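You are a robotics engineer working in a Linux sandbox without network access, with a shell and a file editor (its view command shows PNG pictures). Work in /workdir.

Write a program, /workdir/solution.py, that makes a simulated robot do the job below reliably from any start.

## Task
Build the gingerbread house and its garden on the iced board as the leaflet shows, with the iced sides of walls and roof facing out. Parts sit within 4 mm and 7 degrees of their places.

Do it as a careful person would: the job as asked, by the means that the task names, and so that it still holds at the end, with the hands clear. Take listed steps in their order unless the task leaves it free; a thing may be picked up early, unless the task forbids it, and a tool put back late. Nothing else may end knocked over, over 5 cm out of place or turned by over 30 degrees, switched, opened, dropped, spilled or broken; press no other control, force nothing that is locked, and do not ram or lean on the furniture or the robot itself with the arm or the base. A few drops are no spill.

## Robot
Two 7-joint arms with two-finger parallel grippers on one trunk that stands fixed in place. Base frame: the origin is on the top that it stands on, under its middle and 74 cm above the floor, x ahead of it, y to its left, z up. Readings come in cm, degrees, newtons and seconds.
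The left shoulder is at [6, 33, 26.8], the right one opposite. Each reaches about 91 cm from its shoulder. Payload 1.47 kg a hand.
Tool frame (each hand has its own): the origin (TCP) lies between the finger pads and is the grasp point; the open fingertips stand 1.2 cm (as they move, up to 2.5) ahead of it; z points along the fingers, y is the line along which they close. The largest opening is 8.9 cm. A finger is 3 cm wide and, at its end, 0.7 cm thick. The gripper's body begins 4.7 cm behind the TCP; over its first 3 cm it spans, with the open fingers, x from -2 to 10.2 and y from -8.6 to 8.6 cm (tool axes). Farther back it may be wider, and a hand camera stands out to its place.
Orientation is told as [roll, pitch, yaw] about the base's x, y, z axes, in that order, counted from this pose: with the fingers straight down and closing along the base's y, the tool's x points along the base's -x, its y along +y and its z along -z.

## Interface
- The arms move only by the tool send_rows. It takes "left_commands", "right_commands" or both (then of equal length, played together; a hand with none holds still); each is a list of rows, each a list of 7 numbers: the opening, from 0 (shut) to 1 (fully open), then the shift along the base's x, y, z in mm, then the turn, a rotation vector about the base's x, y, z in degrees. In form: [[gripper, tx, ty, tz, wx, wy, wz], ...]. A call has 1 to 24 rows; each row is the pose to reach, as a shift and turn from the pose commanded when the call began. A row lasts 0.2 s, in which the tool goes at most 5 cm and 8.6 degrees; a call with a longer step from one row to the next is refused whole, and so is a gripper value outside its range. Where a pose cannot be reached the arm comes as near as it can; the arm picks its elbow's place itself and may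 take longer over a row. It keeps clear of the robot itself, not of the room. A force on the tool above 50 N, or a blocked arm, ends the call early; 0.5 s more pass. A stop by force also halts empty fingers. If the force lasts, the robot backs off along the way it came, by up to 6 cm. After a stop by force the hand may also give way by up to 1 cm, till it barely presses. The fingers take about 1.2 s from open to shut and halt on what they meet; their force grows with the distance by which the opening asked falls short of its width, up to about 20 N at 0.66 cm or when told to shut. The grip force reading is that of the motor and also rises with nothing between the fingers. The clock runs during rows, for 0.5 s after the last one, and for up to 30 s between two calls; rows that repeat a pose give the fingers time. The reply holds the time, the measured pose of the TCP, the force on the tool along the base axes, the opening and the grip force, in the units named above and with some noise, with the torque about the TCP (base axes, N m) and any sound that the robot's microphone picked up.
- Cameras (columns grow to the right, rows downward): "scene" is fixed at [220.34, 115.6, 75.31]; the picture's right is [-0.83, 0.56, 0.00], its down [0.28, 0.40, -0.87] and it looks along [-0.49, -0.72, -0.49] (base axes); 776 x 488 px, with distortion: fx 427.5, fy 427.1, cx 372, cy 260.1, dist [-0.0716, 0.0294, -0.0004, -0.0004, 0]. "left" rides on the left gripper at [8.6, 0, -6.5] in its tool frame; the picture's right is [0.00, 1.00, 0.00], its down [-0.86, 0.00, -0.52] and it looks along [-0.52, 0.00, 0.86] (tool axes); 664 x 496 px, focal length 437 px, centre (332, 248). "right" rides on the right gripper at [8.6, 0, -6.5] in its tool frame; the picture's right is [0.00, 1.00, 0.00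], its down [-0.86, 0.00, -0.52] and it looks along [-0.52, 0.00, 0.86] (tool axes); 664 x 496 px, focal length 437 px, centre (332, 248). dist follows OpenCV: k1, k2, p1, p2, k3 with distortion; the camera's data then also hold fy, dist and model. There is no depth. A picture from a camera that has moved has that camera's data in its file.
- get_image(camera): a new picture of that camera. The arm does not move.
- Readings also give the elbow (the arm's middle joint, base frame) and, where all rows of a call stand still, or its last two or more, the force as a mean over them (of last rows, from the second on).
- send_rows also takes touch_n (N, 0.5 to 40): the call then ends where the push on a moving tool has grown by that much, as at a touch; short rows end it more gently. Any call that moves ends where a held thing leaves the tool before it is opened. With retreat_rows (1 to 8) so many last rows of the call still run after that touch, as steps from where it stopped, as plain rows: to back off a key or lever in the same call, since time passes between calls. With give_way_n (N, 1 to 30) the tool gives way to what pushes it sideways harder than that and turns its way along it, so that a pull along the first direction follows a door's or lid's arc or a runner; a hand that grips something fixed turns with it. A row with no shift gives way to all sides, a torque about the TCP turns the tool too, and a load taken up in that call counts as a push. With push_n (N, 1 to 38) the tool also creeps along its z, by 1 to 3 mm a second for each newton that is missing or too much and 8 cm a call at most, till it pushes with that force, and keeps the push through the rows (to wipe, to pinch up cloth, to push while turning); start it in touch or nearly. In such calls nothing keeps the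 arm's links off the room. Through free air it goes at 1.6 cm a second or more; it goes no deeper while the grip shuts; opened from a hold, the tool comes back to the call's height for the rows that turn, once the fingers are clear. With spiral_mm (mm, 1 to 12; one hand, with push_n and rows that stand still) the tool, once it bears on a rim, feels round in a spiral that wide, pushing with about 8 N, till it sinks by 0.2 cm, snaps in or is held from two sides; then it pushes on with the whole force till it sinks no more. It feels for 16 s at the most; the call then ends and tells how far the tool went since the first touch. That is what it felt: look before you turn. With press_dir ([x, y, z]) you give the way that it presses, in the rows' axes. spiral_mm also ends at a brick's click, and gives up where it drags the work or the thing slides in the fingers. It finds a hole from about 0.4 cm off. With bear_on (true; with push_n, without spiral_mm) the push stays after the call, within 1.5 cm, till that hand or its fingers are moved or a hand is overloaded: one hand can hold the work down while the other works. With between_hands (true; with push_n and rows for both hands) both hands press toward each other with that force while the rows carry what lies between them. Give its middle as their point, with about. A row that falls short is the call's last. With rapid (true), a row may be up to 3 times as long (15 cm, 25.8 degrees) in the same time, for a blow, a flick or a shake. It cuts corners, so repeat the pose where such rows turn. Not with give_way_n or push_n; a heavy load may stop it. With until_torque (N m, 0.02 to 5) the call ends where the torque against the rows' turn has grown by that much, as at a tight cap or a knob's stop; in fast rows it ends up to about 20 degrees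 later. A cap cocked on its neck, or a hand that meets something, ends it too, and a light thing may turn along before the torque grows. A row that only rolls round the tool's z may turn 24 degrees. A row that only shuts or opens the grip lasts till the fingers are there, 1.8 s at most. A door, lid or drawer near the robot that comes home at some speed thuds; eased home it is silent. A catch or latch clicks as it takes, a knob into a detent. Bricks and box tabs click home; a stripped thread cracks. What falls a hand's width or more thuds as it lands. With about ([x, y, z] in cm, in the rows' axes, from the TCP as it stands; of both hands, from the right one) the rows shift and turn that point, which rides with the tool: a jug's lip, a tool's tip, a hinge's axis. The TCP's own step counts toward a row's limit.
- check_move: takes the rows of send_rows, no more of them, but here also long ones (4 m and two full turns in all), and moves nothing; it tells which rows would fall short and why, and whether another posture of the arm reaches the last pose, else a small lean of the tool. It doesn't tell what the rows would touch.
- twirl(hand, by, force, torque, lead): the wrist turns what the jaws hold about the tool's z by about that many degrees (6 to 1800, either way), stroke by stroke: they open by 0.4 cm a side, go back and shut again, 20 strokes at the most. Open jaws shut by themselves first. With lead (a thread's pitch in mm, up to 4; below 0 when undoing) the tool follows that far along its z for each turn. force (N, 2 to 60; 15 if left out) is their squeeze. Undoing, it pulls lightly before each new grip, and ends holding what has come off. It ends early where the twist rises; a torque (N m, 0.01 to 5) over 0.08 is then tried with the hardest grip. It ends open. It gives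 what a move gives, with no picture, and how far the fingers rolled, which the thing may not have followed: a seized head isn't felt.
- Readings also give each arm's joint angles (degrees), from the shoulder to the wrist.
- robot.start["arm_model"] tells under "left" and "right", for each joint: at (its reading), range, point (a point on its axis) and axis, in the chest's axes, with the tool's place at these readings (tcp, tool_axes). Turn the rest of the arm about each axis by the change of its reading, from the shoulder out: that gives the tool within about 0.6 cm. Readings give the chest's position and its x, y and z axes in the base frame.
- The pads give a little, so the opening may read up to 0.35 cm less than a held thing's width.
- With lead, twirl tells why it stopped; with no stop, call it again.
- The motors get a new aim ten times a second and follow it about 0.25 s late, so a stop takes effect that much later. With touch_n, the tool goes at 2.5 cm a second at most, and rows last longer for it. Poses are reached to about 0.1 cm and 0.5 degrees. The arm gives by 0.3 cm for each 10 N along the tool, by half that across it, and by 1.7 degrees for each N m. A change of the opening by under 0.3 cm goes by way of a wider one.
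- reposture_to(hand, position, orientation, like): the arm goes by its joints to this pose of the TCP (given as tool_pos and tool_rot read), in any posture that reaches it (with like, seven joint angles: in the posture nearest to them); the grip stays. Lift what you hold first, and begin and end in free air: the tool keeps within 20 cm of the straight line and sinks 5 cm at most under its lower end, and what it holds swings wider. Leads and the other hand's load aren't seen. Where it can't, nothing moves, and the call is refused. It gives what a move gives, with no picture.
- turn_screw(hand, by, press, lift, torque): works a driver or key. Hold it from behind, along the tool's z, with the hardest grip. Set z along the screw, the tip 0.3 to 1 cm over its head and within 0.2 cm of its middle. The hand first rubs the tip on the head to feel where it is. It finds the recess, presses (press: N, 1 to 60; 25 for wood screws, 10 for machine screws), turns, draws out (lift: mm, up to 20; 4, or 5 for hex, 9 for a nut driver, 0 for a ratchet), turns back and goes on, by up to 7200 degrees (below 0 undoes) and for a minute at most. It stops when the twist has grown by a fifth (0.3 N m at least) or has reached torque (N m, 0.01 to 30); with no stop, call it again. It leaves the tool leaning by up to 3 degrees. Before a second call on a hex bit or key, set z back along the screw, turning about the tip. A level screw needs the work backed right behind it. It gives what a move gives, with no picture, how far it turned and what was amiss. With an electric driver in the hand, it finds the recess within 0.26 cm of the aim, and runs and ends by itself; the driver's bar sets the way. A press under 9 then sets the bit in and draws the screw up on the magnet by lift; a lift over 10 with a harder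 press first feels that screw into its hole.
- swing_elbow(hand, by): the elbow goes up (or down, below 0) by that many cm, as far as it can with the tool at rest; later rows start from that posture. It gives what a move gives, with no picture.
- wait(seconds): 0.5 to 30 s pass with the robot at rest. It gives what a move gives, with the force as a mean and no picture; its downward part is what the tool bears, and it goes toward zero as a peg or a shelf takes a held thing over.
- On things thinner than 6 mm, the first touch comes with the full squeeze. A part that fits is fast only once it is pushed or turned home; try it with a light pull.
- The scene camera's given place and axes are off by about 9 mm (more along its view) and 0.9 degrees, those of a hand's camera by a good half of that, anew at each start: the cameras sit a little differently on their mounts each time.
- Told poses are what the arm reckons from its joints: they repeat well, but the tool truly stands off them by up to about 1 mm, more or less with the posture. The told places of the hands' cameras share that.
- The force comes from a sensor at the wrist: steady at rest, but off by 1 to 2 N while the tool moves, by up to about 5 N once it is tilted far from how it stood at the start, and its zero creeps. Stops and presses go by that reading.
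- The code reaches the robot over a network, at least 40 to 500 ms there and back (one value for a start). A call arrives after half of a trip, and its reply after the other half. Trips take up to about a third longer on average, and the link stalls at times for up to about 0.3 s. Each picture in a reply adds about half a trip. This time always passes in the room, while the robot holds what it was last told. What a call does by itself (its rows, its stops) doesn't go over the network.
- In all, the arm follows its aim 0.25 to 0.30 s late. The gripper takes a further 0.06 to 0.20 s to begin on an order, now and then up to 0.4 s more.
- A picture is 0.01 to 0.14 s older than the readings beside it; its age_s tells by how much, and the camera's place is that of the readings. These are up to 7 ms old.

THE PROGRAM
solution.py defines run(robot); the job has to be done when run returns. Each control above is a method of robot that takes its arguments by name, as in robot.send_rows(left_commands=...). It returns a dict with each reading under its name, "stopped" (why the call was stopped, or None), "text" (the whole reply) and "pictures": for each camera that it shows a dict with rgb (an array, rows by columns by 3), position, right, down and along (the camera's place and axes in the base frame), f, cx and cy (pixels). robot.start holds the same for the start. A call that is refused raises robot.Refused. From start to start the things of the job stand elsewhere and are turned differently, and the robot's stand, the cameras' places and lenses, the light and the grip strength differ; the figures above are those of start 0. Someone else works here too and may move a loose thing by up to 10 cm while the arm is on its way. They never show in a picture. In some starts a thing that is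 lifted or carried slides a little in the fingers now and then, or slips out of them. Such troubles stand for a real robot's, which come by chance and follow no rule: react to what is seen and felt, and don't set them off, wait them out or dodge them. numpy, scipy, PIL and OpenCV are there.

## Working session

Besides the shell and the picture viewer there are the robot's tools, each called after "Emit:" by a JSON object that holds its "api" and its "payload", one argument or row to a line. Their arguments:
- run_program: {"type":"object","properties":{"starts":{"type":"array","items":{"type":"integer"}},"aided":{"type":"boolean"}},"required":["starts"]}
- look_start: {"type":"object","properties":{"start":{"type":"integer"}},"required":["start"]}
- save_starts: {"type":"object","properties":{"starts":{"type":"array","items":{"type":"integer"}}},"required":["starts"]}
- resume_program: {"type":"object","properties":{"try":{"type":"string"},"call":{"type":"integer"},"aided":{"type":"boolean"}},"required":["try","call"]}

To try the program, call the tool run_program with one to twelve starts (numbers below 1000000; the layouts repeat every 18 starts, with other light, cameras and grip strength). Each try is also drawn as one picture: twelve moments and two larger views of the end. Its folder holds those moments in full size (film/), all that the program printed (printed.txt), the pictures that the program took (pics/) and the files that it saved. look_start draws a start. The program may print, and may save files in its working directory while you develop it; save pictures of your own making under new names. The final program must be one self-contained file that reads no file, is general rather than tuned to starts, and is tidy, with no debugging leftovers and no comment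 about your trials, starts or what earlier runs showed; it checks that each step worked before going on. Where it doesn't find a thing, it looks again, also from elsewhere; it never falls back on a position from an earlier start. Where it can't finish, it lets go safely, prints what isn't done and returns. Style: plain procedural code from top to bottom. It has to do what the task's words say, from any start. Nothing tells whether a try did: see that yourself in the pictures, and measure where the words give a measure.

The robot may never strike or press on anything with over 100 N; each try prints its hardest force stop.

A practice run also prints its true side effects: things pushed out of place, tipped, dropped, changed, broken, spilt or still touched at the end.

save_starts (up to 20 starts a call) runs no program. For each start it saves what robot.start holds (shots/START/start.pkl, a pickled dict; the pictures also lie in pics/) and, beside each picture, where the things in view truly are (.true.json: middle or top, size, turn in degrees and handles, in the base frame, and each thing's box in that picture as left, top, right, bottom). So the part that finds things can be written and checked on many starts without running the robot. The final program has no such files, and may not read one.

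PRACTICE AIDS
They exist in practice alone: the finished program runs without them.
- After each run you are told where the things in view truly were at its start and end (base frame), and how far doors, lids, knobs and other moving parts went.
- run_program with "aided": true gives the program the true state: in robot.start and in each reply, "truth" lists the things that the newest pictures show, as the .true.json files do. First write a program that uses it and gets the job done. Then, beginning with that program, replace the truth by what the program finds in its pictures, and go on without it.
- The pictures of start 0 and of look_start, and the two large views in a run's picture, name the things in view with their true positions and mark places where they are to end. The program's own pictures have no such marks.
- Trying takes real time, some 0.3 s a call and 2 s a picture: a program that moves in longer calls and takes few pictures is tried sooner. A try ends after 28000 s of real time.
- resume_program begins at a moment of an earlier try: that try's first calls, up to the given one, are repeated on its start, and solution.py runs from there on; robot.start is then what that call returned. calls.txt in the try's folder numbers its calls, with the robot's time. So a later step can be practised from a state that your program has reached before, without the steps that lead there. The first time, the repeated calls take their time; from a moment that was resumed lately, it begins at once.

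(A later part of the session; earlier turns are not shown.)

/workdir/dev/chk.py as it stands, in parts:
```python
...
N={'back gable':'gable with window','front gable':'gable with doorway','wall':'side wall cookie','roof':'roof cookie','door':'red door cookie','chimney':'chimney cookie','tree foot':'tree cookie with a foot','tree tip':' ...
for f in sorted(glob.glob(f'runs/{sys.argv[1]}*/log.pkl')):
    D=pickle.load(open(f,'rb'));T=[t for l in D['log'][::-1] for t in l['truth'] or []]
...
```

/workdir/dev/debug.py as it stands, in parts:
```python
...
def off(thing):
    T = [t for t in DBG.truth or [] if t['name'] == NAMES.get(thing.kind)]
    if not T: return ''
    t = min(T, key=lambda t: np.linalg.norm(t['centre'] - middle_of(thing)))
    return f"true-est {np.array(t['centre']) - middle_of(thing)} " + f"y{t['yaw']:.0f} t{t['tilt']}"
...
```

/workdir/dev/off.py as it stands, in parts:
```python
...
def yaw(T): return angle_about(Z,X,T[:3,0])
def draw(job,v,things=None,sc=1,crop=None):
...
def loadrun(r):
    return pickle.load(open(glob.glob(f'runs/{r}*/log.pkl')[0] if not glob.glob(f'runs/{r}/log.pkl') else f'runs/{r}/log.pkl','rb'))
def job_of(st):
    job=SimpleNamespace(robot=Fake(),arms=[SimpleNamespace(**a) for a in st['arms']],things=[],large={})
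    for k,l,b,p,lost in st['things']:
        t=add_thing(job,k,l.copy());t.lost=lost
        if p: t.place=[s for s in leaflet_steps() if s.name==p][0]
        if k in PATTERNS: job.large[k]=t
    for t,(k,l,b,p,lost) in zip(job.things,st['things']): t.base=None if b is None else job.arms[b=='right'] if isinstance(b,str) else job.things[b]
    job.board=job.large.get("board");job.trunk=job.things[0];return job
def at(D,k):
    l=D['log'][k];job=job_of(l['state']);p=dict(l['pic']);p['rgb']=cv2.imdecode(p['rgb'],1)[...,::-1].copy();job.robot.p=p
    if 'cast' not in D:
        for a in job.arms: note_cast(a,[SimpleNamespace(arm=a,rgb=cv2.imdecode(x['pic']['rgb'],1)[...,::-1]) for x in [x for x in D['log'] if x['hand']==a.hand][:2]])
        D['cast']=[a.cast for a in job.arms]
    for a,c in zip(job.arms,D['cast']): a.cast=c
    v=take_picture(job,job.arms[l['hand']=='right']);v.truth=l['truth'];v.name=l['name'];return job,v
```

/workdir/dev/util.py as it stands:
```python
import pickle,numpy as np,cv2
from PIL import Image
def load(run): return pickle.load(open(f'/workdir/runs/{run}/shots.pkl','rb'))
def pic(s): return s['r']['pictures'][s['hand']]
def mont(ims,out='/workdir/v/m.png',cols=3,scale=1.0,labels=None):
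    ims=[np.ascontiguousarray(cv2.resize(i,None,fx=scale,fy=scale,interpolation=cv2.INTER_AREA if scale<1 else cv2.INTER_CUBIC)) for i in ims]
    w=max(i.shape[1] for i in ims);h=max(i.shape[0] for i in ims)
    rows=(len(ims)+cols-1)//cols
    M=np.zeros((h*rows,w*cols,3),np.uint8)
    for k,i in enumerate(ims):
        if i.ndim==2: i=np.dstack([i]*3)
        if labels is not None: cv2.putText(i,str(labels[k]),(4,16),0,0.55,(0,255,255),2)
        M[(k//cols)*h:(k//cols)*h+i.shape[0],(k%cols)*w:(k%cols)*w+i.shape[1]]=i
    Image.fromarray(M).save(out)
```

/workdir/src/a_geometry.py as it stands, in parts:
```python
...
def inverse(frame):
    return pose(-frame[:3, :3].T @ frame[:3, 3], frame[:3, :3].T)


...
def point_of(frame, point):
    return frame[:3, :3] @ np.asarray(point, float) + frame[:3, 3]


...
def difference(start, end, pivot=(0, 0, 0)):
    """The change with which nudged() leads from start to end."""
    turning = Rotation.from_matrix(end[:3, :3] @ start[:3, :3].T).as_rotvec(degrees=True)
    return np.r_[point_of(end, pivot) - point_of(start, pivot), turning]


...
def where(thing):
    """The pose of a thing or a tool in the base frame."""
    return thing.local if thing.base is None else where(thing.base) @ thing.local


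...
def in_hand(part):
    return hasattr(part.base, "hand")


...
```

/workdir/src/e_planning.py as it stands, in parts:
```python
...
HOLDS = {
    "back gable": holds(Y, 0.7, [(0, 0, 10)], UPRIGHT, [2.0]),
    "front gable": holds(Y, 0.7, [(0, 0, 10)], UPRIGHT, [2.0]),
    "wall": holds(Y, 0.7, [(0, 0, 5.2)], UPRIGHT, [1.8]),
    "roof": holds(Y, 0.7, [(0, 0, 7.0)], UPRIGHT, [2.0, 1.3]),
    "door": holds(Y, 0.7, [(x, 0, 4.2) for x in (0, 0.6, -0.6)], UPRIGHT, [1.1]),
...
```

View /workdir/runs/036_start80/film.png

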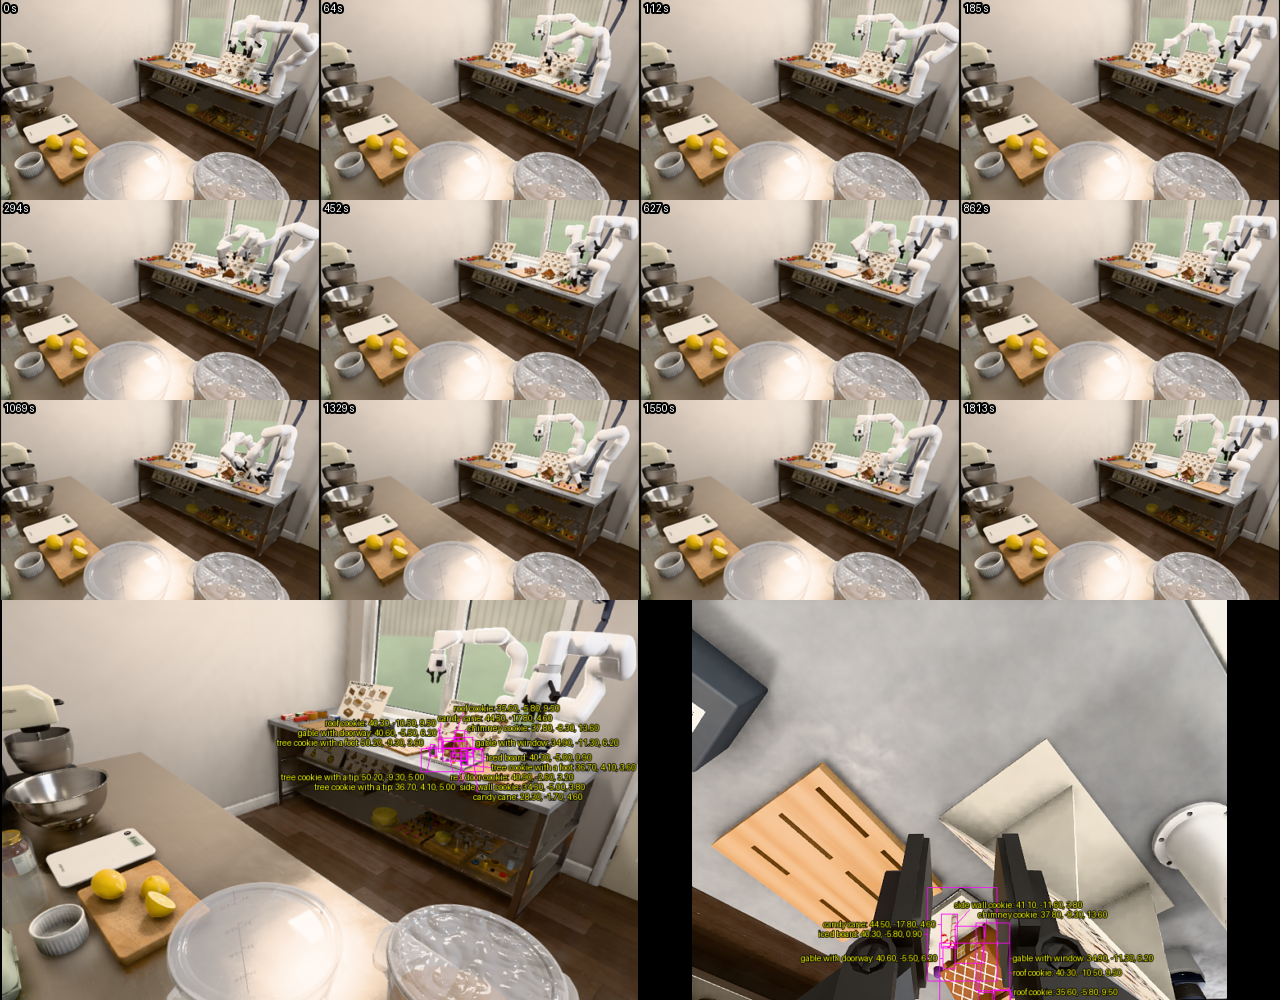

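```bash
cd /workdir && cat > dev/ends.py <<'E'
# ends.py PREFIX : the last two pictures of each run
import sys,glob,cv2,numpy as np
T=[]
for r in sorted(glob.glob(f'runs/{sys.argv[1]}*')):
    P=sorted(glob.glob(r+'/pics/*.png')+glob.glob(r+'/pics/*.jpg'),key=lambda f:int(f.split('/')[-1].split('_')[0]))
    for f in P[-2:]:
        im=cv2.imread(f)[48:448,112:552].copy();cv2.putText(im,r[9:]+' '+f.split('/')[-1],(5,20),0,.6,(0,0,255),2);T.append(im)
T+=[T[0]*0]*(-len(T)%4)
cv2.imwrite('v/m.png',np.vstack([np.hstack(T[k:k+4]) for k in range(0,len(T),4)]))
E
ls runs/036_start72/pics | tail -5; ls runs/036_start72/pics | wc -l; python3 dev/ends.py 036
```

```text
977_left.png
993_right.json
993_right.png
994_left.json
994_left.png
398
```

View /workdir/v/m.png

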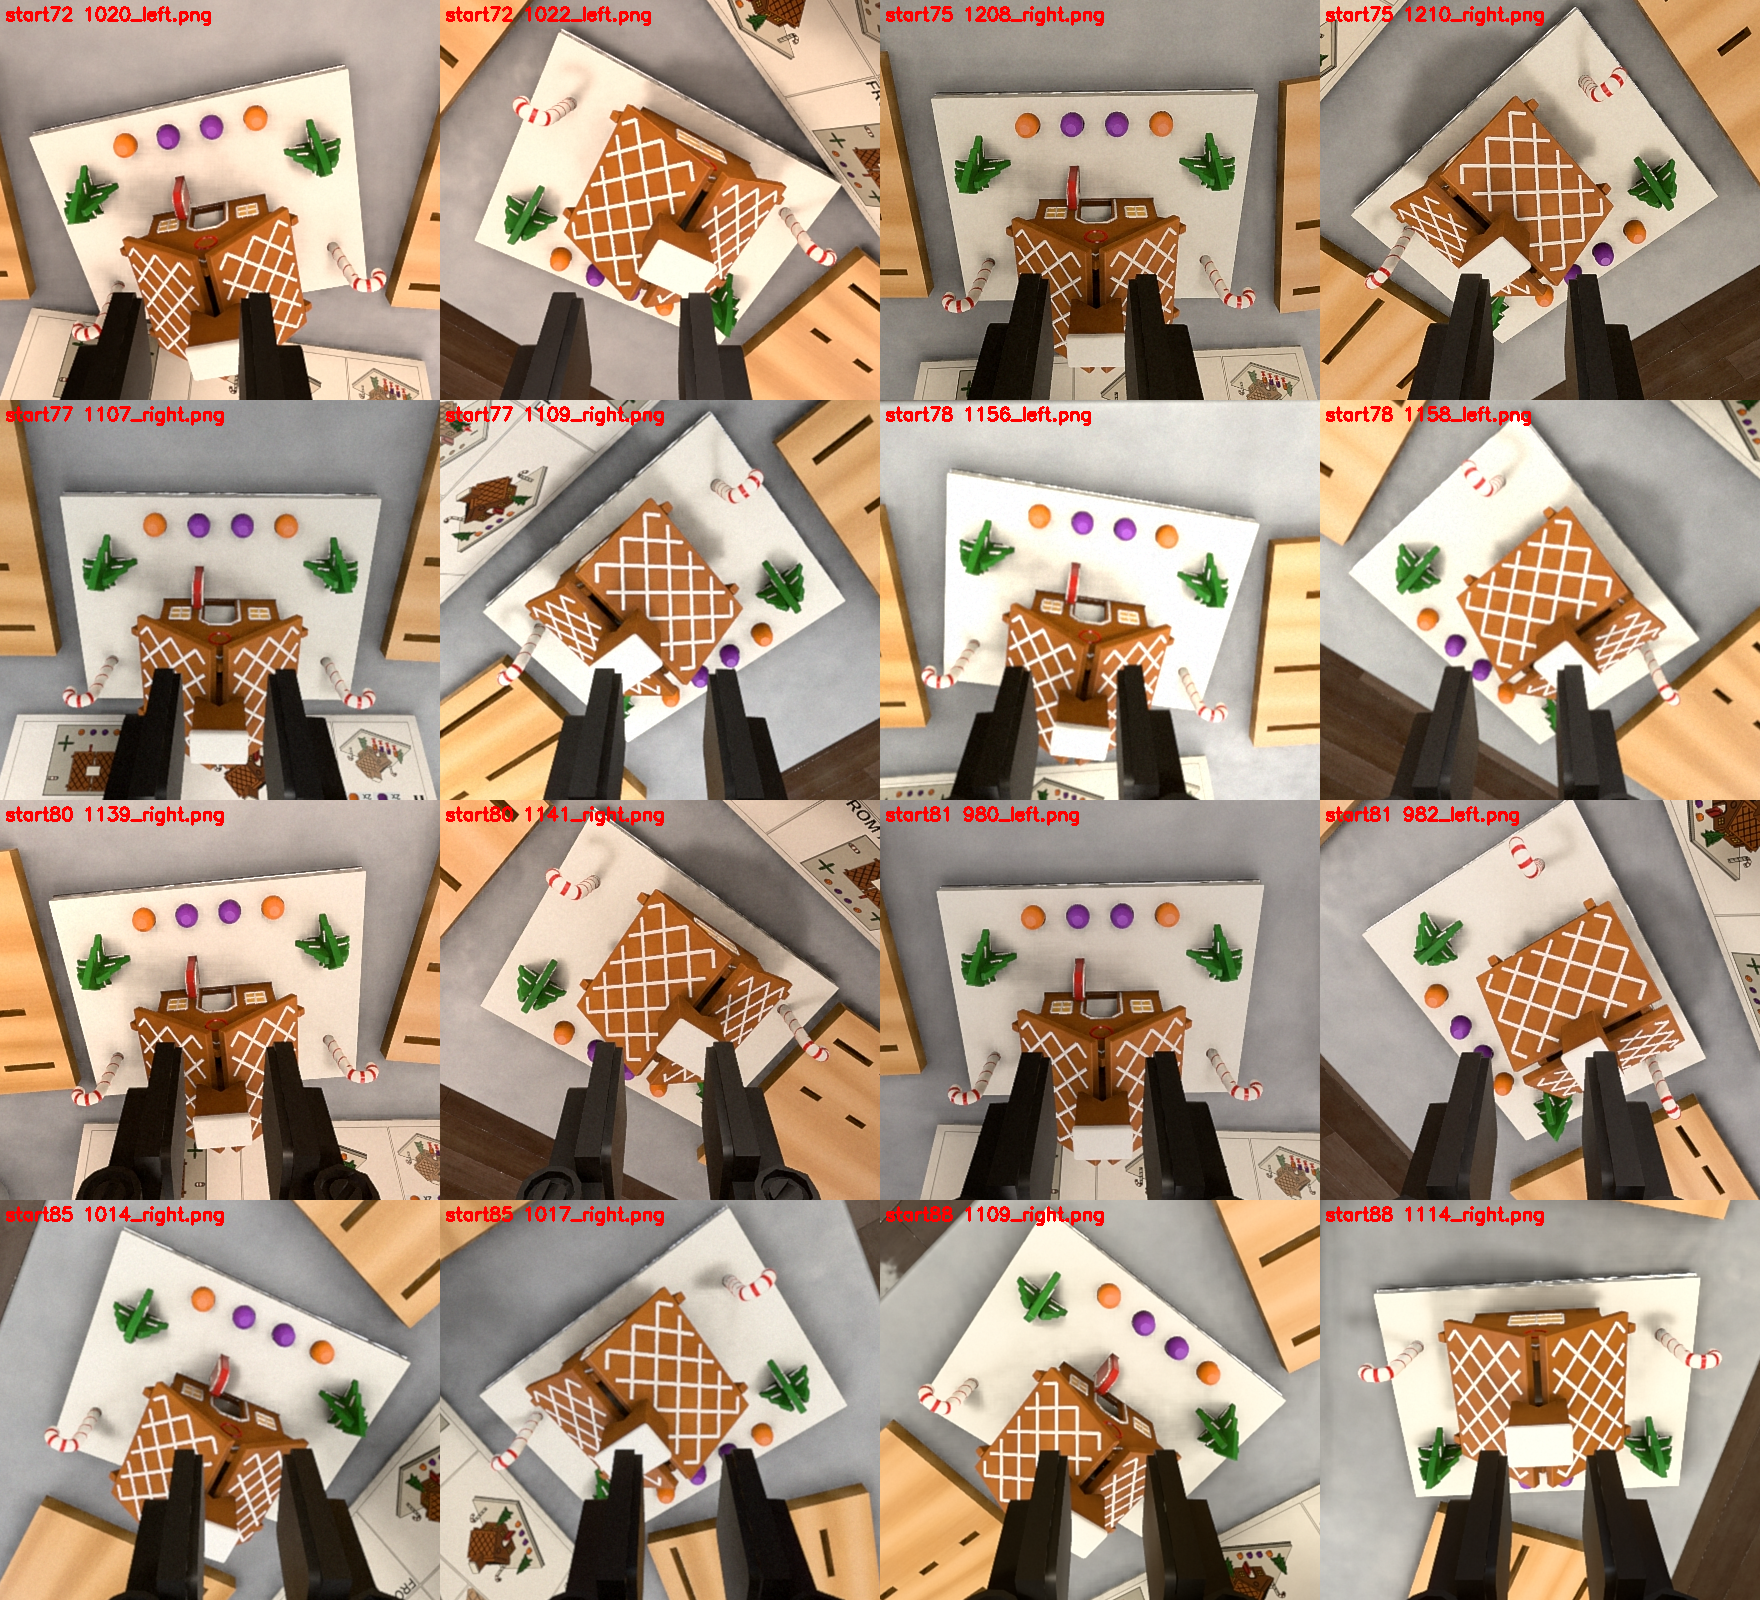

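```bash
cd /workdir && awk '/FILL chimney/{f=1;next} f{print} /FILL left tree foot/{exit}' runs/036_start75/log.txt | grep "push_home\|hold \|=====\|take\|grip\|fit_deck" | cut -c1-200 | head -90
```

```text
[475 844s/1373 p101] next_move ===== left tree foot left tree foot right w 0.60 0.00 0.00 0.91 gap 2.00 2.00 hover 2.20
[481 857s/1386 p102]   fit fit_deck garden rack [102] 423/449 [-0.    0.07 -0.02 -0.04 -0.04  0.05] 
[497 879s/1408 p102]   grip True calls 13 0.61 0.59 2.50 | 0 0 2
[498 880s/1411 p102] take True 2.30 
[504 893s/1438 p104]   fit fit_deck board [104] 49/49 [ 0.02  0.08 -0.08  0.01  0.    0.13] 
[504 893s/1438 p104]   fit fit_deck board [103] 121/122 [-0.   -0.04  0.01 -0.01  0.   -0.25] 
[504 893s/1439 p104]   hold [104, 103] 28/44 37/44 [-0.03  0.02 -0.45] 
[515 906s/1460 p104] push_home False [ 0.03 -0.04  0.96]
[518 908s/1467 p106]   fit fit_deck board [105] 47/47 [-0.02  0.   -0.    0.    0.    0.02] 
[518 908s/1467 p106]   fit fit_deck board [106] 121/122 [ 0.01 -0.05  0.   -0.01  0.   -0.26] 
[518 908s/1467 p106]   hold [105, 106] 26/40 35/43 [-0.05  0.03 -0.21] 
[522 915s/1477 p106] push_home False [-0.   -0.02  0.92]
[525 917s/1484 p108]   fit fit_deck board [107] 48/48 [ 0.01 -0.   -0.01 -0.    0.    0.  ] 
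[525 917s/1484 p108]   fit fit_deck board [108] 121/122 [-0.01 -0.04  0.01 -0.01  0.   -0.26] 
[525 917s/1484 p108]   hold [107, 108] 33/43 36/45 [ 0.02  0.01 -0.35] 
[530 924s/1494 p108] push_home False [0.01 0.06 0.98]
[533 926s/1500 p110]   fit fit_deck board [109] 49/49 [-0.03  0.    0.02 -0.   -0.    0.01] 
[533 926s/1500 p110]   fit fit_deck board [110] 121/122 [ 0.03 -0.04 -0.01 -0.01  0.   -0.27] 
[533 926s/1500 p110]   hold [109, 110] 35/41 34/45 [-0.01 -0.04 -0.07] 
[539 934s/1514 p110] push_home False [ 0.01 -0.02  0.92]
[542 936s/1521 p112]   fit fit_deck board [111] 49/49 [ 0.04  0.01  0.01 -0.    0.   -0.01] 
[542 936s/1521 p112]   fit fit_deck board [112] 121/122 [-0.02 -0.06 -0.02 -0.01  0.   -0.26] 
[542 936s/1521 p112]   hold [111, 112] 29/41 36/45 [-0.01  0.04 -0.19] 
[547 944s/1533 p112] push_home False [-0.    0.01  0.98]
[550 945s/1540 p114]   fit fit_deck board [113] 49/49 [ 0.01 -0.01 -0.02  0.   -0.   -0.  ] 
[550 945s/1540 p114]   fit fit_deck board [114] 121/122 [-0.02 -0.05 -0.   -0.01  0.   -0.26] 
[550 945s/1540 p114]   hold [113, 114] 31/39 34/43 [-0.04 -0.01 -0.2 ] 
[554 952s/1550 p114] push_home False [-0.01 -0.01  1.03]
[557 954s/1557 p116]   fit fit_deck board [115] 49/49 [-0.03 -0.02  0.01 -0.    0.    0.02] 
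[557 954s/1557 p116]   fit fit_deck board [116] 121/122 [ 0.01 -0.03 -0.01 -0.01  0.   -0.27] 
[557 954s/1557 p116]   hold [115, 116] 26/39 34/43 [-0.01 -0.   -0.13] 
[562 961s/1568 p116] push_home False [ 0.03 -0.04  0.88]
[565 963s/1574 p118]   fit fit_deck board [117] 49/49 [ 0.02  0.03 -0.02  0.    0.   -0.01] 
[565 963s/1574 p118]   fit fit_deck board [118] 121/122 [-0.02 -0.06  0.01 -0.01 -0.   -0.27] 
[565 963s/1574 p118]   hold [117, 118] 22/40 38/45 [ 0.02  0.01 -0.04] 
[569 970s/1583 p118] push_home False [0.06 0.04 1.06]
[572 971s/1588 p120]   fit fit_deck board [119] 49/49 [-0.01 -0.01  0.01  0.   -0.   -0.02] 
[572 971s/1588 p120]   fit fit_deck board [120] 121/122 [-0.01 -0.05 -0.   -0.01  0.   -0.25] 
[572 971s/1589 p120]   hold [119, 120] 15/33 34/42 [-0.03 -0.05 -0.02] 
[581 982s/1604 p120] push_home False [0.01 0.05 1.09]
[584 984s/1609 p122]   fit fit_deck board [121] 49/49 [ 0.02  0.01  0.   -0.    0.    0.03] 
[584 984s/1609 p122]   fit fit_deck board [122] 121/122 [-0.03 -0.06 -0.01 -0.01  0.   -0.29] 
[584 984s/1609 p122]   hold [121, 122] 11/33 37/43 [-0.01  0.01 -0.33] 
[593 995s/1626 p122] push_home False [ 0.01 -0.03  1.  ]
[596 997s/1631 p124]   fit fit_deck board [123] 49/49 [-0.04 -0.01 -0.02  0.   -0.   -0.02] 
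[596 997s/1631 p124]   fit fit_deck board [124] 121/122 [ 0.01 -0.05  0.02 -0.01  0.   -0.26] 
[596 997s/1632 p124]   hold [123, 124] 35/40 35/45 [0.03 0.01 0.08] 
[602 1005s/1644 p124] push_home False [ 0.   -0.02  0.96]
[605 1007s/1649 p126]   fit fit_deck board [125] 49/49 [ 0.03  0.01  0.03 -0.    0.   -0.  ] 
[605 1007s/1649 p126]   fit fit_deck board [126] 121/122 [-0.02 -0.06 -0.01 -0.01  0.   -0.25] 
[605 1007s/1650 p126]   hold [125, 126] 18/36 35/44 [ 0.03 -0.04  0.15] 
[612 1016s/1663 p126] push_home False [ 0.04 -0.    1.09]
[615 1018s/1668 p128]   fit fit_deck board [127] 49/49 [-0.01 -0.02 -0.02  0.    0.    0.02] 
[615 1018s/1668 p128]   fit fit_deck board [128] 121/122 [-0.01 -0.04  0.01 -0.01  0.   -0.28] 
[615 1018s/1669 p128]   hold [127, 128] 39/44 35/45 [ 0.02  0.03 -0.2 ] 
[621 1026s/1681 p128] push_home False [0.04 0.04 0.89]
[624 1028s/1687 p130]   fit fit_deck board [129] 49/49 [-0.01 -0.02  0.    0.    0.    0.  ] 
[624 1028s/1687 p130]   fit fit_deck board [130] 121/122 [-0.   -0.03  0.   -0.01  0.   -0.28] 
[624 1028s/1688 p130]   hold [129, 130] 22/39 35/42 [-0.11 -0.01 -0.08] 
[630 1037s/1702 p130] push_home False [-0.1  -0.07  0.93]
[633 1039s/1709 p132]   fit fit_deck board [131] 49/49 [ 0.04  0.03  0.02 -0.    0.   -0.01] 
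[633 1039s/1709 p132]   fit fit_deck board [132] 121/122 [-0.04 -0.05 -0.01 -0.01  0.   -0.27] 
[633 1039s/1710 p132]   hold [131, 132] 11/31 32/40 [-0.06 -0.01 -0.48] 
[642 1050s/1732 p132] push_home False [0.05 0.05 1.08]
[645 1052s/1739 p134]   fit fit_deck board [133] 52/52 [-0.05  0.02 -0.    0.    0.   -0.01] 
[645 1052s/1739 p134]   fit fit_deck board [134] 121/122 [ 0.01 -0.07 -0.01 -0.01  0.   -0.27] 
[645 1052s/1739 p134]   hold [133, 134] 27/46 37/45 [ 0.15 -0.06 -0.17] 
[654 1063s/1759 p134] push_home False [0.01 0.03 1.  ]
[657 1065s/1765 p136]   fit fit_deck board [135] 51/51 [ 0.03 -0.01 -0.    0.    0.   -0.  ] 
[657 1065s/1765 p136]   fit fit_deck board [136] 121/122 [-0.02 -0.05 -0.   -0.01 -0.   -0.26] 
[657 1065s/1766 p136]   hold [135, 136] 23/42 38/44 [-0.09  0.04 -0.47] 
[662 1072s/1778 p136] push_home False [-0.02 -0.01  0.92]
[665 1074s/1785 p138]   fit fit_deck board [137] 49/49 [-0.03  0.01  0.02 -0.   -0.    0.01] 
[665 1074s/1785 p138]   fit fit_deck board [138] 121/122 [ 0.01 -0.06 -0.02 -0.01 -0.   -0.28] 
[665 1074s/1785 p138]   hold [137, 138] 31/40 34/44 [-0.02 -0.   -0.16] 
[673 1084s/1804 p138] push_home False [-0.02 -0.06  0.9 ]
[676 1086s/1812 p140]   fit fit_deck board [139] 52/52 [ 0.03 -0.   -0.02  0.    0.   -0.01] 
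[676 1086s/1812 p140]   fit fit_deck board [140] 121/122 [-0.02 -0.06  0.   -0.01 -0.   -0.26] 
[676 1086s/1813 p140]   hold [139, 140] 18/35 36/43 [-0.01  0.04 -0.09] 
[684 1099s/1837 p140] push_home True [-0.08 -0.   -0.1 ]
[686 1099s/1842 p142]   fit fit_deck board [141] 31/31 [-0.    0.01 -0.01 -0.   -0.    0.1 ] 
[686 1099s/1843 p142]   fit fit_deck board [142] 107/111 [-0.02 -0.07  0.   -0.01  0.   -0.35] 
[686 1099s/1843 p142]   hold [141, 142] 3/10 10/11 [-0.11  0.01 -0.11] 
[693 1109s/1858 p144]   fit fit_deck board [143] 44/44 [-0.01 -0.04  0.03 -0.    0.   -0.07] 
[693 1109s/1859 p144]   fit fit_deck board [144] 110/111 [-0.02 -0.06  0.01 -0.01  0.   -0.36] 
```

```bash
cd /workdir && awk '/FILL chimney/{f=1;next} f{print} /FILL left tree foot/{exit}' runs/036_start75/log.txt | grep "stop" | cut -c1-120; cat > /tmp/q.py <<'E'
exec(open('dev/off.py').read())
D=loadrun('036_start75')
ims=[]
for k in (103,104,105,121,139,141):
    job,v=at(D,k);p=[t for t in job.things if in_hand(t)][0]
    j2=job_of(D['log'][min(k+2,141)]['state']);p2=[t for t in j2.things if in_hand(t)][0]
    print(k,where(p)[:3,3],difference(inverse(HOLDS['tree foot'][0].tool),p2.local),difference(inverse(HOLDS['tree foot'][1].tool),p2.local),point_of(where(j2.board),(-9.5,-4.4,0.6)),yaw(where(j2.board)))
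    ims.append(draw(job,v,[p,job.board],sc=2,crop=260))
cv2.imwrite('v/m.png',np.vstack([np.hstack(ims[:3]),np.hstack(ims[3:])])[...,::-1])
E
python3 /tmp/q.py
```

```text
[515 906s/1460 p104]     stop send_rows right [50.87, -12.12, 6.42] [0.3, 0.2, -0.3] 0.61 2.20 stopped in row 7 (right h
[522 915s/1477 p106]     stop send_rows right [50.87, -12.1, 6.4] [0.3, 0.1, -0.2] 0.61 2.10 stopped in row 8 (right han
[530 924s/1494 p108]     stop send_rows right [50.91, -12.03, 6.47] [0.4, 0.6, -0.3] 0.61 2.10 stopped in row 7 (right h
[539 934s/1514 p110]     stop send_rows right [50.85, -12.08, 6.39] [0.6, 0.1, -0.1] 0.61 2.50 stopped in row 7 (right h
[547 944s/1533 p112]     stop send_rows right [50.92, -12.12, 6.49] [0.1, 0.4, -0.1] 0.61 2.30 stopped in row 7 (right h
[554 952s/1550 p114]     stop send_rows right [50.85, -12.08, 6.52] [0.5, 0.0, 0.3] 0.61 2.20 stopped in row 6 (right ha
[562 961s/1568 p116]     stop send_rows right [50.79, -12.15, 6.37] [0.5, -0.2, 0.4] 0.61 1.90 stopped in row 7 (right h
[569 970s/1583 p118]     stop send_rows right [50.97, -12.01, 6.55] [0.5, 0.5, 0.4] 0.61 2.20 stopped in row 7 (right ha
[581 982s/1604 p120]     stop send_rows right [50.89, -11.96, 6.54] [0.4, 0.3, 0.1] 0.61 2.20 stopped in row 6 (right ha
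[593 995s/1626 p122]     stop send_rows right [50.9, -12.11, 6.46] [0.4, 0.3, 0.5] 0.61 2.40 stopped in row 6 (right han
[602 1005s/1644 p124]     stop send_rows right [50.79, -12.08, 6.41] [0.6, 0.1, -0.1] 0.61 2.00 stopped in row 8 (right 
[612 1016s/1663 p126]     stop send_rows right [50.99, -12.2, 6.53] [0.5, 0.2, -0.2] 0.61 1.80 stopped in row 6 (right h
[621 1026s/1681 p128]     stop send_rows right [50.85, -12.21, 6.33] [0.5, 0.5, -0.2] 0.61 1.70 stopped in row 7 (right 
[630 1037s/1702 p130]     stop send_rows right [50.75, -12.1, 6.37] [0.5, 0.1, 0.2] 0.61 2.50 stopped in row 7 (right ha
[642 1050s/1732 p132]     stop send_rows right [50.95, -12.02, 6.53] [0.2, 0.1, 0.0] 0.61 2.50 stopped in row 6 (right h
[654 1063s/1759 p134]     stop send_rows right [50.76, -12.23, 6.38] [0.5, 0.8, -0.3] 0.61 2.30 stopped in row 6 (right 
[662 1072s/1778 p136]     stop send_rows right [50.82, -12.14, 6.34] [0.4, 0.2, 0.4] 0.61 2.10 stopped in row 8 (right h
[673 1084s/1804 p138]     stop send_rows right [50.77, -12.17, 6.34] [0.5, 0.2, 0.0] 0.61 1.80 stopped in row 7 (right h
[684 1099s/1837 p140]     stop send_rows right [50.81, -12.15, 5.35] [0.4, 0.4, 1.3] 0.61 1.90 stopped in row 17 (right 
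103 [ 50.79 -12.09   5.87] [   0.01    0.     -0.03    0.61    0.   -180.  ] [ 0.01  0.   -0.03  0.   -0.39  0.  ] [ 50.86 -12.04   0.53] 91.37355432611702
104 [ 50.79 -12.09   5.87] [   0.01    0.     -0.03    0.61    0.   -180.  ] [ 0.01  0.   -0.03  0.   -0.39  0.  ] [ 50.86 -12.04   0.53] 91.37355432611702
105 [ 50.77 -12.08   5.91] [  -0.04    0.     -0.01    0.94    0.   -180.  ] [-0.04  0.   -0.01  0.   -0.6   0.  ] [ 50.85 -12.04   0.53] 91.39001483191021
121 [ 50.74 -12.24   5.91] [  -0.1     0.     -0.04    3.04   -0.   -179.97] [-0.1   0.   -0.04 -0.   -1.93  0.  ] [ 50.88 -12.02   0.54] 91.41133130841295
139 [ 50.76 -12.29   6.04] [  -0.16   -0.     -0.04    5.27    0.   -179.92] [-0.16 -0.   -0.04  0.   -3.35  0.  ] [ 50.87 -12.02   0.53] 91.39393285260871
141 [ 50.81 -12.02   0.42] [  -0.16   -0.     -0.04    5.27    0.   -179.92] [-0.16 -0.   -0.04  0.   -3.35  0.  ] [ 50.87 -12.02   0.53] 91.39393285260871
```

View /workdir/v/m.png

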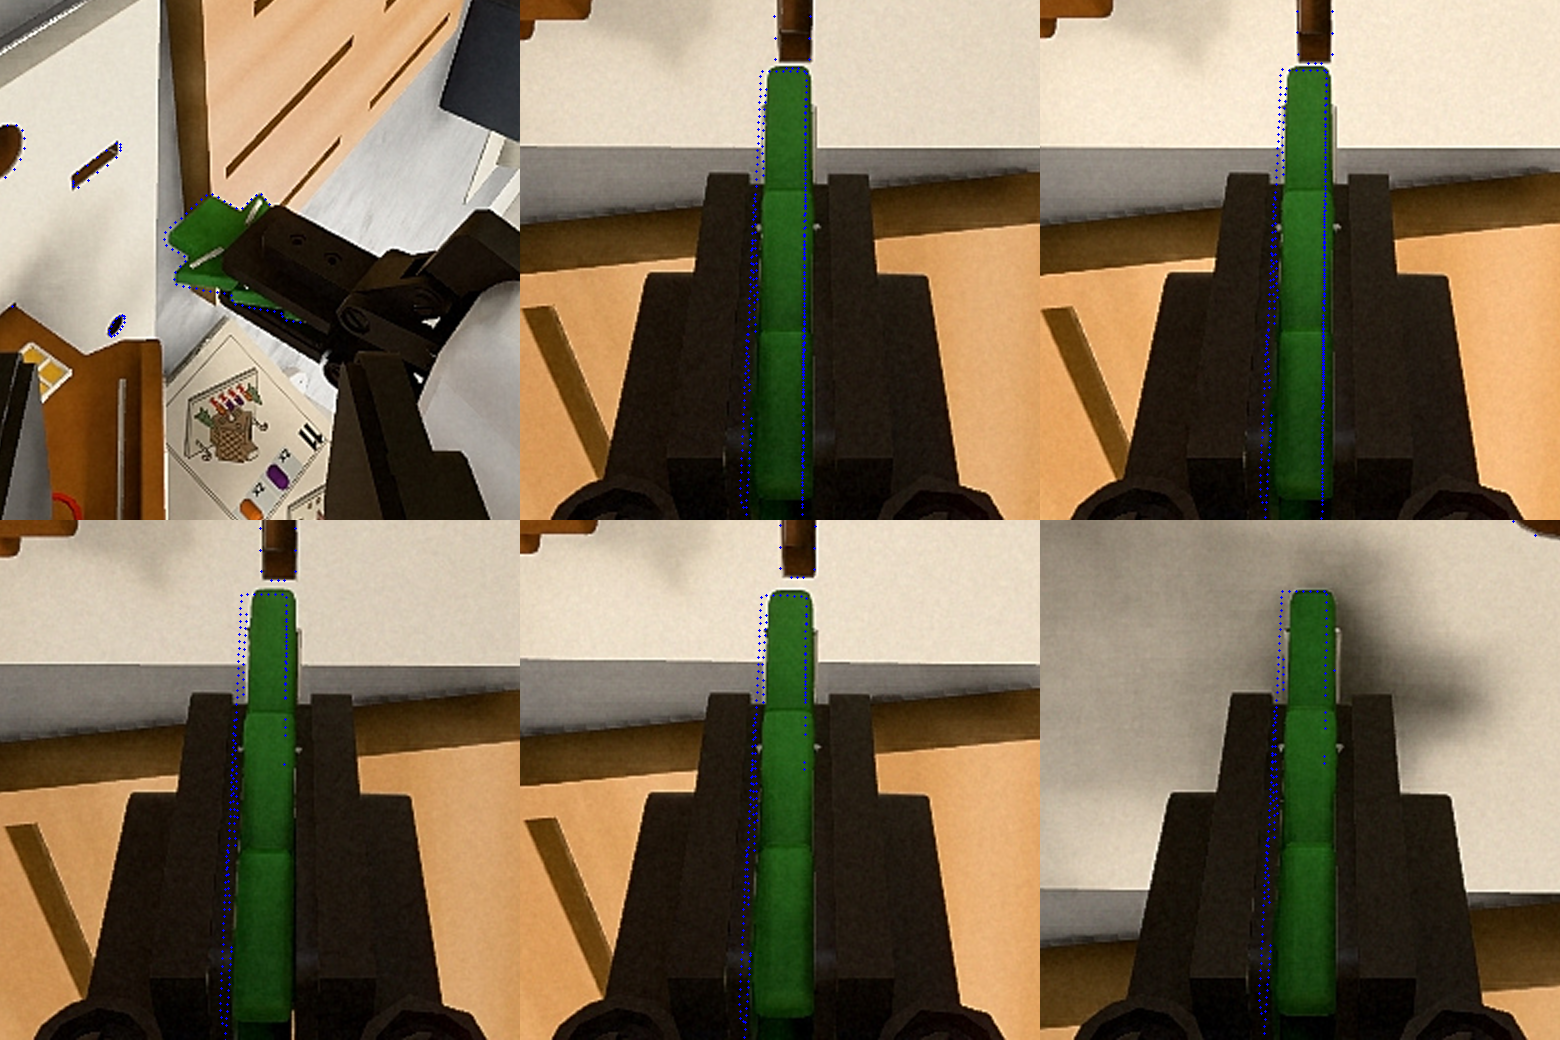

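```bash
cd /workdir && awk '/FILL left candy cane/{f=1;next} f{print} /FILL right candy cane/{exit}' runs/036_start80/log.txt | grep -v " fit \|line_up\|agree\|REFUSED" | cut -c1-190; echo; awk '/FILL gumdrop 3/{f=1;next} f{print} /FILL gumdrop 4/{exit}' runs/036_start80/log.txt | grep -v " fit \|line_up\|agree\|REFUSED" | cut -c1-190; grep REFUSED runs/036_start80/log.txt | cut -d']' -f2 | sort | uniq -c; python3 dev/legs.py 036_start80 | grep REF | cut -c12-200
```

```text
[701 1167s/2058 p128] next_move ===== right candy cane NONE cpu 174.0
[707 1206s/2109 p130] pin_down cane True [26.64 31.15  0.5 ] [-0.  1. -0.]  cpu 1.4
[707 1206s/2109 p130] find_again cane True  cpu 4.1
[707 1206s/2184 p130] next_move ===== right candy cane garden rack0 left w 0.96 0.00 1.55 7.24 gap 2.36 1.46 hover 1 cpu 78.0
[718 1253s/2238 p132]   grip True calls 3 0.97 0.51 17.00 | 17
[719 1255s/2241 p132] take True 17.50 
[729 1269s/2273 p134]   hold [134, 133] 33/41 27/49 [-0.   -0.04  0.4 ] 
[733 1275s/2282 p134]     stop send_rows left [14.6, 21.22, 4.44] [0.2, -0.8, 0.0] 0.97 17.10 stopped in row 4 (left hand): touch 
[733 1275s/2282 p134] push_home True [ 0.03 -0.03  0.13]
[735 1275s/2285 p136]   hold [135, 136] 33/41 26/50 [ 0.04 -0.02  0.14] 
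[742 1287s/2302 p138] put True  cpu 5.0
[742 1287s/2317 p138] next_move ===== right candy cane garden rack1.2 left w 0.96 0.60 2.14 3.56 gap 1.46 2.36 hover 2.20 cpu 13.4
[766 1328s/2374 p140]   grip True calls 3 0.97 0.51 16.40 | 17
[767 1330s/2378 p140] take True 17.20 
[774 1350s/2421 p142]   hold [142, 141] 81/90 37/48 [ 0.16 -0.04  0.27] 
[782 1362s/2440 p142]     stop send_rows left [10.88, 15.14, 5.63] [0.1, -0.3, 0.0] 0.97 16.80 stopped in row 16 (left hand): touch 
[782 1362s/2440 p142] push_home True [-0.03 -0.03 -0.02]
[784 1362s/2444 p144]   hold [143, 144] 78/85 32/47 [-0.01  0.01 -0.21] 
[791 1374s/2460 p146] put True  cpu 11.0
[791 1374s/2460 p146] next_move ===== right candy cane right candy cane left w 0.96 0.50 0.50 4.59 gap 2.36 2.36 hover 2.20
[811 1400s/2493 p147] fit_in_hole [147] 92/105 [-0.92  0.74] -135.26 
[817 1411s/2507 p147]   grip True calls 3 0.97 0.51 16.80 | 17
[818 1413s/2511 p147] take True 17.10 
[828 1437s/2564 p149]   hold [149, 148] 8/31 28/37 [ 0.03 -0.03  0.88] 
[835 1446s/2579 p149]     stop send_rows left [28.76, -2.14, 9.21] [0.6, -1.1, -0.8] 0.97 16.90 stopped in row 8 (left hand): touch 
[836 1448s/2583 p149]     stop send_rows left [28.74, -2.17, 9.04] [1.2, -1.6, -1.1] 0.97 16.90 stopped in row 4 (left hand): touch 
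[837 1451s/2590 p149] push_home True [ 0.03 -0.01 -0.07]
[839 1451s/2595 p151]   hold [150, 151] 2/23 9/18 [-0.02 -0.   -0.18] 
[846 1461s/2610 p153] put True  cpu 10.1
[846 1461s/2611 p153] fit_in_hole [152, 153] 143/160 [-4.    0.38] 135.27 
[846 1461s/2611 p153] sits_right True 
[846 1461s/2611 p153] FILL right candy cane True

[969 1650s/2920 p181] next_move ===== gumdrop 4 gumdrop 4 left w 1.80 0.00 1.20 4.97 gap 3.20 2.30 hover 2.20 cpu 3.4
[992 1693s/2971 p183]   grip True calls 7 1.73 1.58 2.60 | 2 3
[993 1695s/2973 p183] take True 2.20 
[1014 1707s/2990 p183] travel FAILED left [   9.   -26.4    9.   156.7 -174.7  -49.6   28.4] [ 22.54  10.42  17.12 128.3   -4.51  41.79  58.  ]
[1016 1709s/2992 p183] holding False 1.59 0.10
[1016 1709s/2992 p183] put False 
[1024 1724s/3018 p185] pin_down orange gumdrop True [20.13 27.19  3.25] [ 0. -0.  1.]  cpu 1.7
[1024 1724s/3018 p185] find_again orange gumdrop True  cpu 5.6
[1024 1724s/3022 p185] next_move ===== gumdrop 4 gumdrop 4 left w 1.80 0.00 1.20 5.01 gap 3.20 2.30 hover 2.20 cpu 9.0
[1041 1758s/3067 p187]   grip True calls 3 1.81 1.62 4.20 | 4
[1042 1760s/3070 p187] take True 4.30 
[1059 1780s/3105 p189]   hold [189, 188] 20/22 11/13 [-0.08  0.01 -0.1 ] 
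[1063 1788s/3117 p189]     stop send_rows left [42.04, 3.52, 4.5] [0.6, -0.2, 0.1] 1.76 4.50 stopped in row 17 (left hand): touch 
[1063 1788s/3117 p189] push_home True [0.04 0.   0.04]
[1065 1789s/3121 p191]   hold [190, 191] 7/11 0/0 [ 0.22  0.05 -0.09] 
[1071 1797s/3135 p193] put True  cpu 3.9
[1071 1797s/3135 p193] sits_right True 
[1071 1797s/3135 p193] FILL gumdrop 4 True
     47  REFUSED reposture_to it found no way there; nothing moved
 614 l REF [ 1. 17. 42. 12.] [-29. -29.  12. 147.  45.  71. -41.] [ -38.  -26.   38.  175.   96.   52. -140.] [40. 29. 24.] [34. 25.  7.]
 616 l REF [ 1. 17. 43. 13.] [-30. -27.  22. 161.  70.  60. -90.] [ -38.  -26.   38.  175.   96.   52. -140.] [39. 24. 16.] [34. 25.  7.]
 650 l REF [ 1.  5. 23.  5.] [  24.  -27.   19.  154. -111.    2.   49.] [  22.  -35.   16.  160. -152.  -60.   64.] [34.  1. 22.] [10. 18. 17.]
 652 l REF [ 1.  5. 24.  4.] [  24.  -31.   17.  157. -132.  -28.   57.] [  22.  -35.   16.  160. -152.  -60.   64.] [21.  5. 18.] [10. 18. 17.]
 720 l REF [ 2. 20. 40. 11.] [ 38. -55. -47. 175. -44.  58.  -2.] [  26.  -39.   -9.  169. -104.   10.   13.] [27. 32.  9.] [39. 18. 19.]
 723 l REF [ 2.  8. 34.  6.] [  26.  -39.   -9.  169. -104.   11.   14.] [  15.  -22.   29.  163. -163.  -38.   28.] [38. 18. 19.] [15. 21.  8.]
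 743 l REF [ 1. 13. 34.  3.] [  13.  -30.   28.  161. -162.  -47.   26.] [  14.  -36.   24.  156. -164.  -58.   26.] [15. 21. 12.] [15. 21. 17.]
 744 l REF [ 1. 13. 34.  3.] [  13.  -30.   28.  161. -162.  -47.   26.] [  14.  -33.   26.  159. -163.  -53.   26.] [15. 21. 12.] [15. 21. 14.]
 745 l REF [ 1. 13. 34.  3.] [  13.  -30.   28.  161. -162.  -47.   26.] [  13.  -32.   27.  160. -162.  -50.   26.] [15. 21. 12.] [15. 21. 13.]
 747 l REF [ 1. 13. 33.  3.] [  27.  -29.   19.  160. -168.  -48.   36.] [  14.  -33.   26.  159. -163.  -53.   26.] [15. 21. 13.] [15. 21. 14.]
 749 l REF [ 1. 13. 33.  3.] [  33.  -29.   14.  158. -172.  -51.   41.] [  14.  -36.   24.  156. -164.  -58.   26.] [15. 21. 14.] [15. 21. 17.]
 750 l REF [ 1. 13. 33.  3.] [  33.  -29.   14.  158. -172.  -51.   41.] [  24.  -33.   19.  157. -168.  -54.   33.] [15. 21. 14.] [15. 21. 16.]
 752 l REF [ 1. 13. 33.  3.] [  38.  -31.   11.  157. -174.  -54.   44.] [  14.  -36.   24.  156. -164.  -58.   26.] [15. 21. 16.] [15. 21. 17.]
 768 l REF [ 4.  5. 24.  9.] [ 29. -33.   1. 168.  16.  73.  21.] [  15.   13.   44.  139.    7.   90. -166.] [15. 21. 11.] [11. 15. 11.]
 795 l REF [ 1.  6. 27.  5.] [  14.  -24.   26.  152. -111.    2.    3.] [  13.  -37.   21.  161. -149.  -62.   58.] [36.  2. 21.] [10. 18. 17.]
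 797 l REF [ 1.  6. 28.  4.] [  12.  -31.   25.  156. -129.  -31.   30.] [  13.  -37.   21.  161. -149.  -62.   58.] [23.  6. 17.] [10. 18. 17.]
 799 l REF [ 1.  8. 33.  3.] [  23.  -35.   14.  160. -153.  -60.   65.] [  13.  -33.   22.  164. -148.  -56.   56.] [10. 18. 17.] [10. 18. 14.]
 800 l REF [ 1.  8. 33.  3.] [  23.  -35.   14.  160. -153.  -60.   65.] [  18.  -34.   18.  162. -150.  -58.   60.] [10. 18. 17.] [10. 18. 16.]
 801 l REF [ 1.  8. 33.  3.] [  23.  -35.   14.  160. -153.  -60.   65.] [  20.  -35.   16.  161. -151.  -59.   63.] [10. 18. 17.] [10. 18. 16.]
 803 l REF [ 2.  8. 33.  3.] [  23.  -34.   15.  160. -152.  -58.   64.] [  18.  -34.   18.  162. -150.  -58.   60.] [10. 18. 16.] [10. 18. 16.]
 805 l REF [ 1.  8. 34.  3.] [  23.  -33.   15.  162. -152.  -56.   63.] [  13.  -33.   22.  164. -148.  -56.   56.] [10. 18. 16.] [10. 18. 14.]
 806 l REF [ 1.  8. 34.  3.] [  23.  -33.   15.  162. -152.  -56.   63.] [  18.  -33.   18.  163. -150.  -56.   60.] [10. 18. 16.] [10. 18. 15.]
 808 l REF [ 1.  8. 34.  3.] [  23.  -32.   15.  162. -152.  -55.   63.] [  13.  -33.   22.  164. -148.  -56.   56.] [10. 18. 15.] [10. 18. 14.]
 975 l REF [ 1. 18. 43.  5.] [ -14.  -33.   13.  147. -123.    4.   21.] [ -12.  -33.   22.  155. -166.  -57.   14.] [51. 30. 33.] [20. 27. 17.]
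 977 l REF [ 1. 18. 43.  3.] [ -15.  -34.   18.  152. -142.  -26.   14.] [ -12.  -33.   22.  155. -166.  -57.   14.] [38. 22. 21.] [20. 27. 17.]
 994 l REF [ 1. 18. 43.  2.] [ -14.  -27.   26.  160. -164.  -46.   12.] [ -14.  -33.   23.  155. -165.  -57.   12.] [20. 27. 12.] [20. 27. 17.]
 995 l REF [ 1. 18. 43.  3.] [ -14.  -27.   26.  160. -164.  -46.   12.] [ -14.  -30.   25.  157. -164.  -51.   12.] [20. 27. 12.] [20. 27. 14.]
 996 l REF [ 1. 18. 43.  4.] [ -14.  -27.   26.  160. -164.  -46.   12.] [ -14.  -28.   25.  159. -164.  -48.   12.] [20. 27. 12.] [20. 27. 13.]
 998 l REF [ 1. 18. 43.  3.] [  -8.  -27.   21.  158. -167.  -48.   17.] [ -14.  -30.   25.  157. -164.  -51.   12.] [20. 27. 13.] [20. 27. 14.]
 1000 l REF [ 1. 18. 43.  2.] [   9.  -26.    9.  157. -175.  -50.   28.] [ -14.  -33.   23.  155. -165.  -57.   12.] [20. 27. 14.] [20. 27. 17.]
 1001 l REF [ 1. 19. 43.  3.] [   9.  -26.    9.  157. -175.  -50.   28.] [  -2.  -30.   16.  156. -170.  -53.   20.] [20. 27. 14.] [20. 27. 16.]
 1003 l REF [ 1. 18. 43.  2.] [   9.  -26.    9.  157. -175.  -50.   28.] [  -6.  -31.   18.  154. -169.  -56.   18.] [20. 27. 14.] [20. 27. 17.]
 1004 l REF [ 1. 19. 44.  3.] [   9.  -26.    9.  157. -175.  -50.   28.] [   1.  -29.   14.  156. -172.  -53.   23.] [20. 27. 14.] [20. 27. 16.]
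 1005 l REF [ 1. 19. 44.  3.] [   9.  -26.    9.  157. -175.  -50.   28.] [   5.  -28.   11.  156. -173.  -51.   26.] [20. 27. 14.] [20. 27. 15.]
 1007 l REF [ 1. 19. 44.  3.] [   9.  -26.    9.  157. -175.  -50.   28.] [   1.  -29.   14.  156. -172.  -53.   23.] [20. 27. 14.] [20. 27. 16.]
 1009 l REF [ 1. 18. 43.  2.] [   9.  -26.    9.  157. -175.  -50.   28.] [  -6.  -31.   18.  154. -169.  -56.   18.] [20. 27. 14.] [20. 27. 17.]
 1010 l REF [ 1. 19. 44.  3.] [   9.  -26.    9.  157. -175.  -50.   28.] [   1.  -29.   14.  156. -172.  -53.   23.] [20. 27. 14.] [20. 27. 16.]
 1011 l REF [ 1. 19. 44.  3.] [   9.  -26.    9.  157. -175.  -50.   28.] [   5.  -28.   11.  156. -173.  -51.   26.] [20. 27. 14.] [20. 27. 15.]
 1013 l REF [ 1. 19. 44.  3.] [   9.  -26.    9.  157. -175.  -50.   28.] [   1.  -29.   14.  156. -172.  -53.   23.] [20. 27. 14.] [20. 27. 16.]
 1028 l REF [ 2. 18. 41.  5.] [  -8.  -32.   15.  150. -120.    1.   29.] [ -15.  -33.   24.  155. -165.  -57.   38.] [48. 23. 29.] [20. 27. 17.]
 1030 l REF [ 2. 18. 41.  4.] [ -14.  -34.   20.  153. -140.  -29.   30.] [ -15.  -33.   24.  155. -165.  -57.   38.] [36. 20. 20.] [20. 27. 17.]
 1043 l REF [ 2. 17. 42.  3.] [ -18.  -28.   28.  160. -162.  -46.   36.] [ -17.  -34.   25.  155. -164.  -58.   36.] [20. 27. 12.] [20. 27. 17.]
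 1044 l REF [ 2. 17. 43.  4.] [ -18.  -28.   28.  160. -162.  -46.   36.] [ -17.  -31.   26.  158. -163.  -52.   36.] [20. 27. 12.] [20. 27. 14.]
 1046 l REF [ 2. 17. 43.  4.] [ -18.  -29.   27.  159. -162.  -49.   36.] [ -17.  -31.   26.  158. -163.  -52.   36.] [20. 27. 13.] [20. 27. 14.]
 1048 l REF [ 2. 18. 42.  3.] [ -16.  -31.   26.  158. -164.  -52.   37.] [ -17.  -34.   25.  155. -164.  -58.   36.] [20. 27. 14.] [20. 27. 17.]
 1049 l REF [ 2. 18. 43.  3.] [ -16.  -31.   26.  158. -164.  -52.   37.] [ -16.  -33.   25.  157. -164.  -55.   37.] [20. 27. 14.] [20. 27. 16.]
 1051 l REF [ 2. 18. 42.  3.] [ -10.  -31.   21.  156. -166.  -54.   41.] [ -17.  -34.   25.  155. -164.  -58.   36.] [20. 27. 16.] [20. 27. 17.]
```

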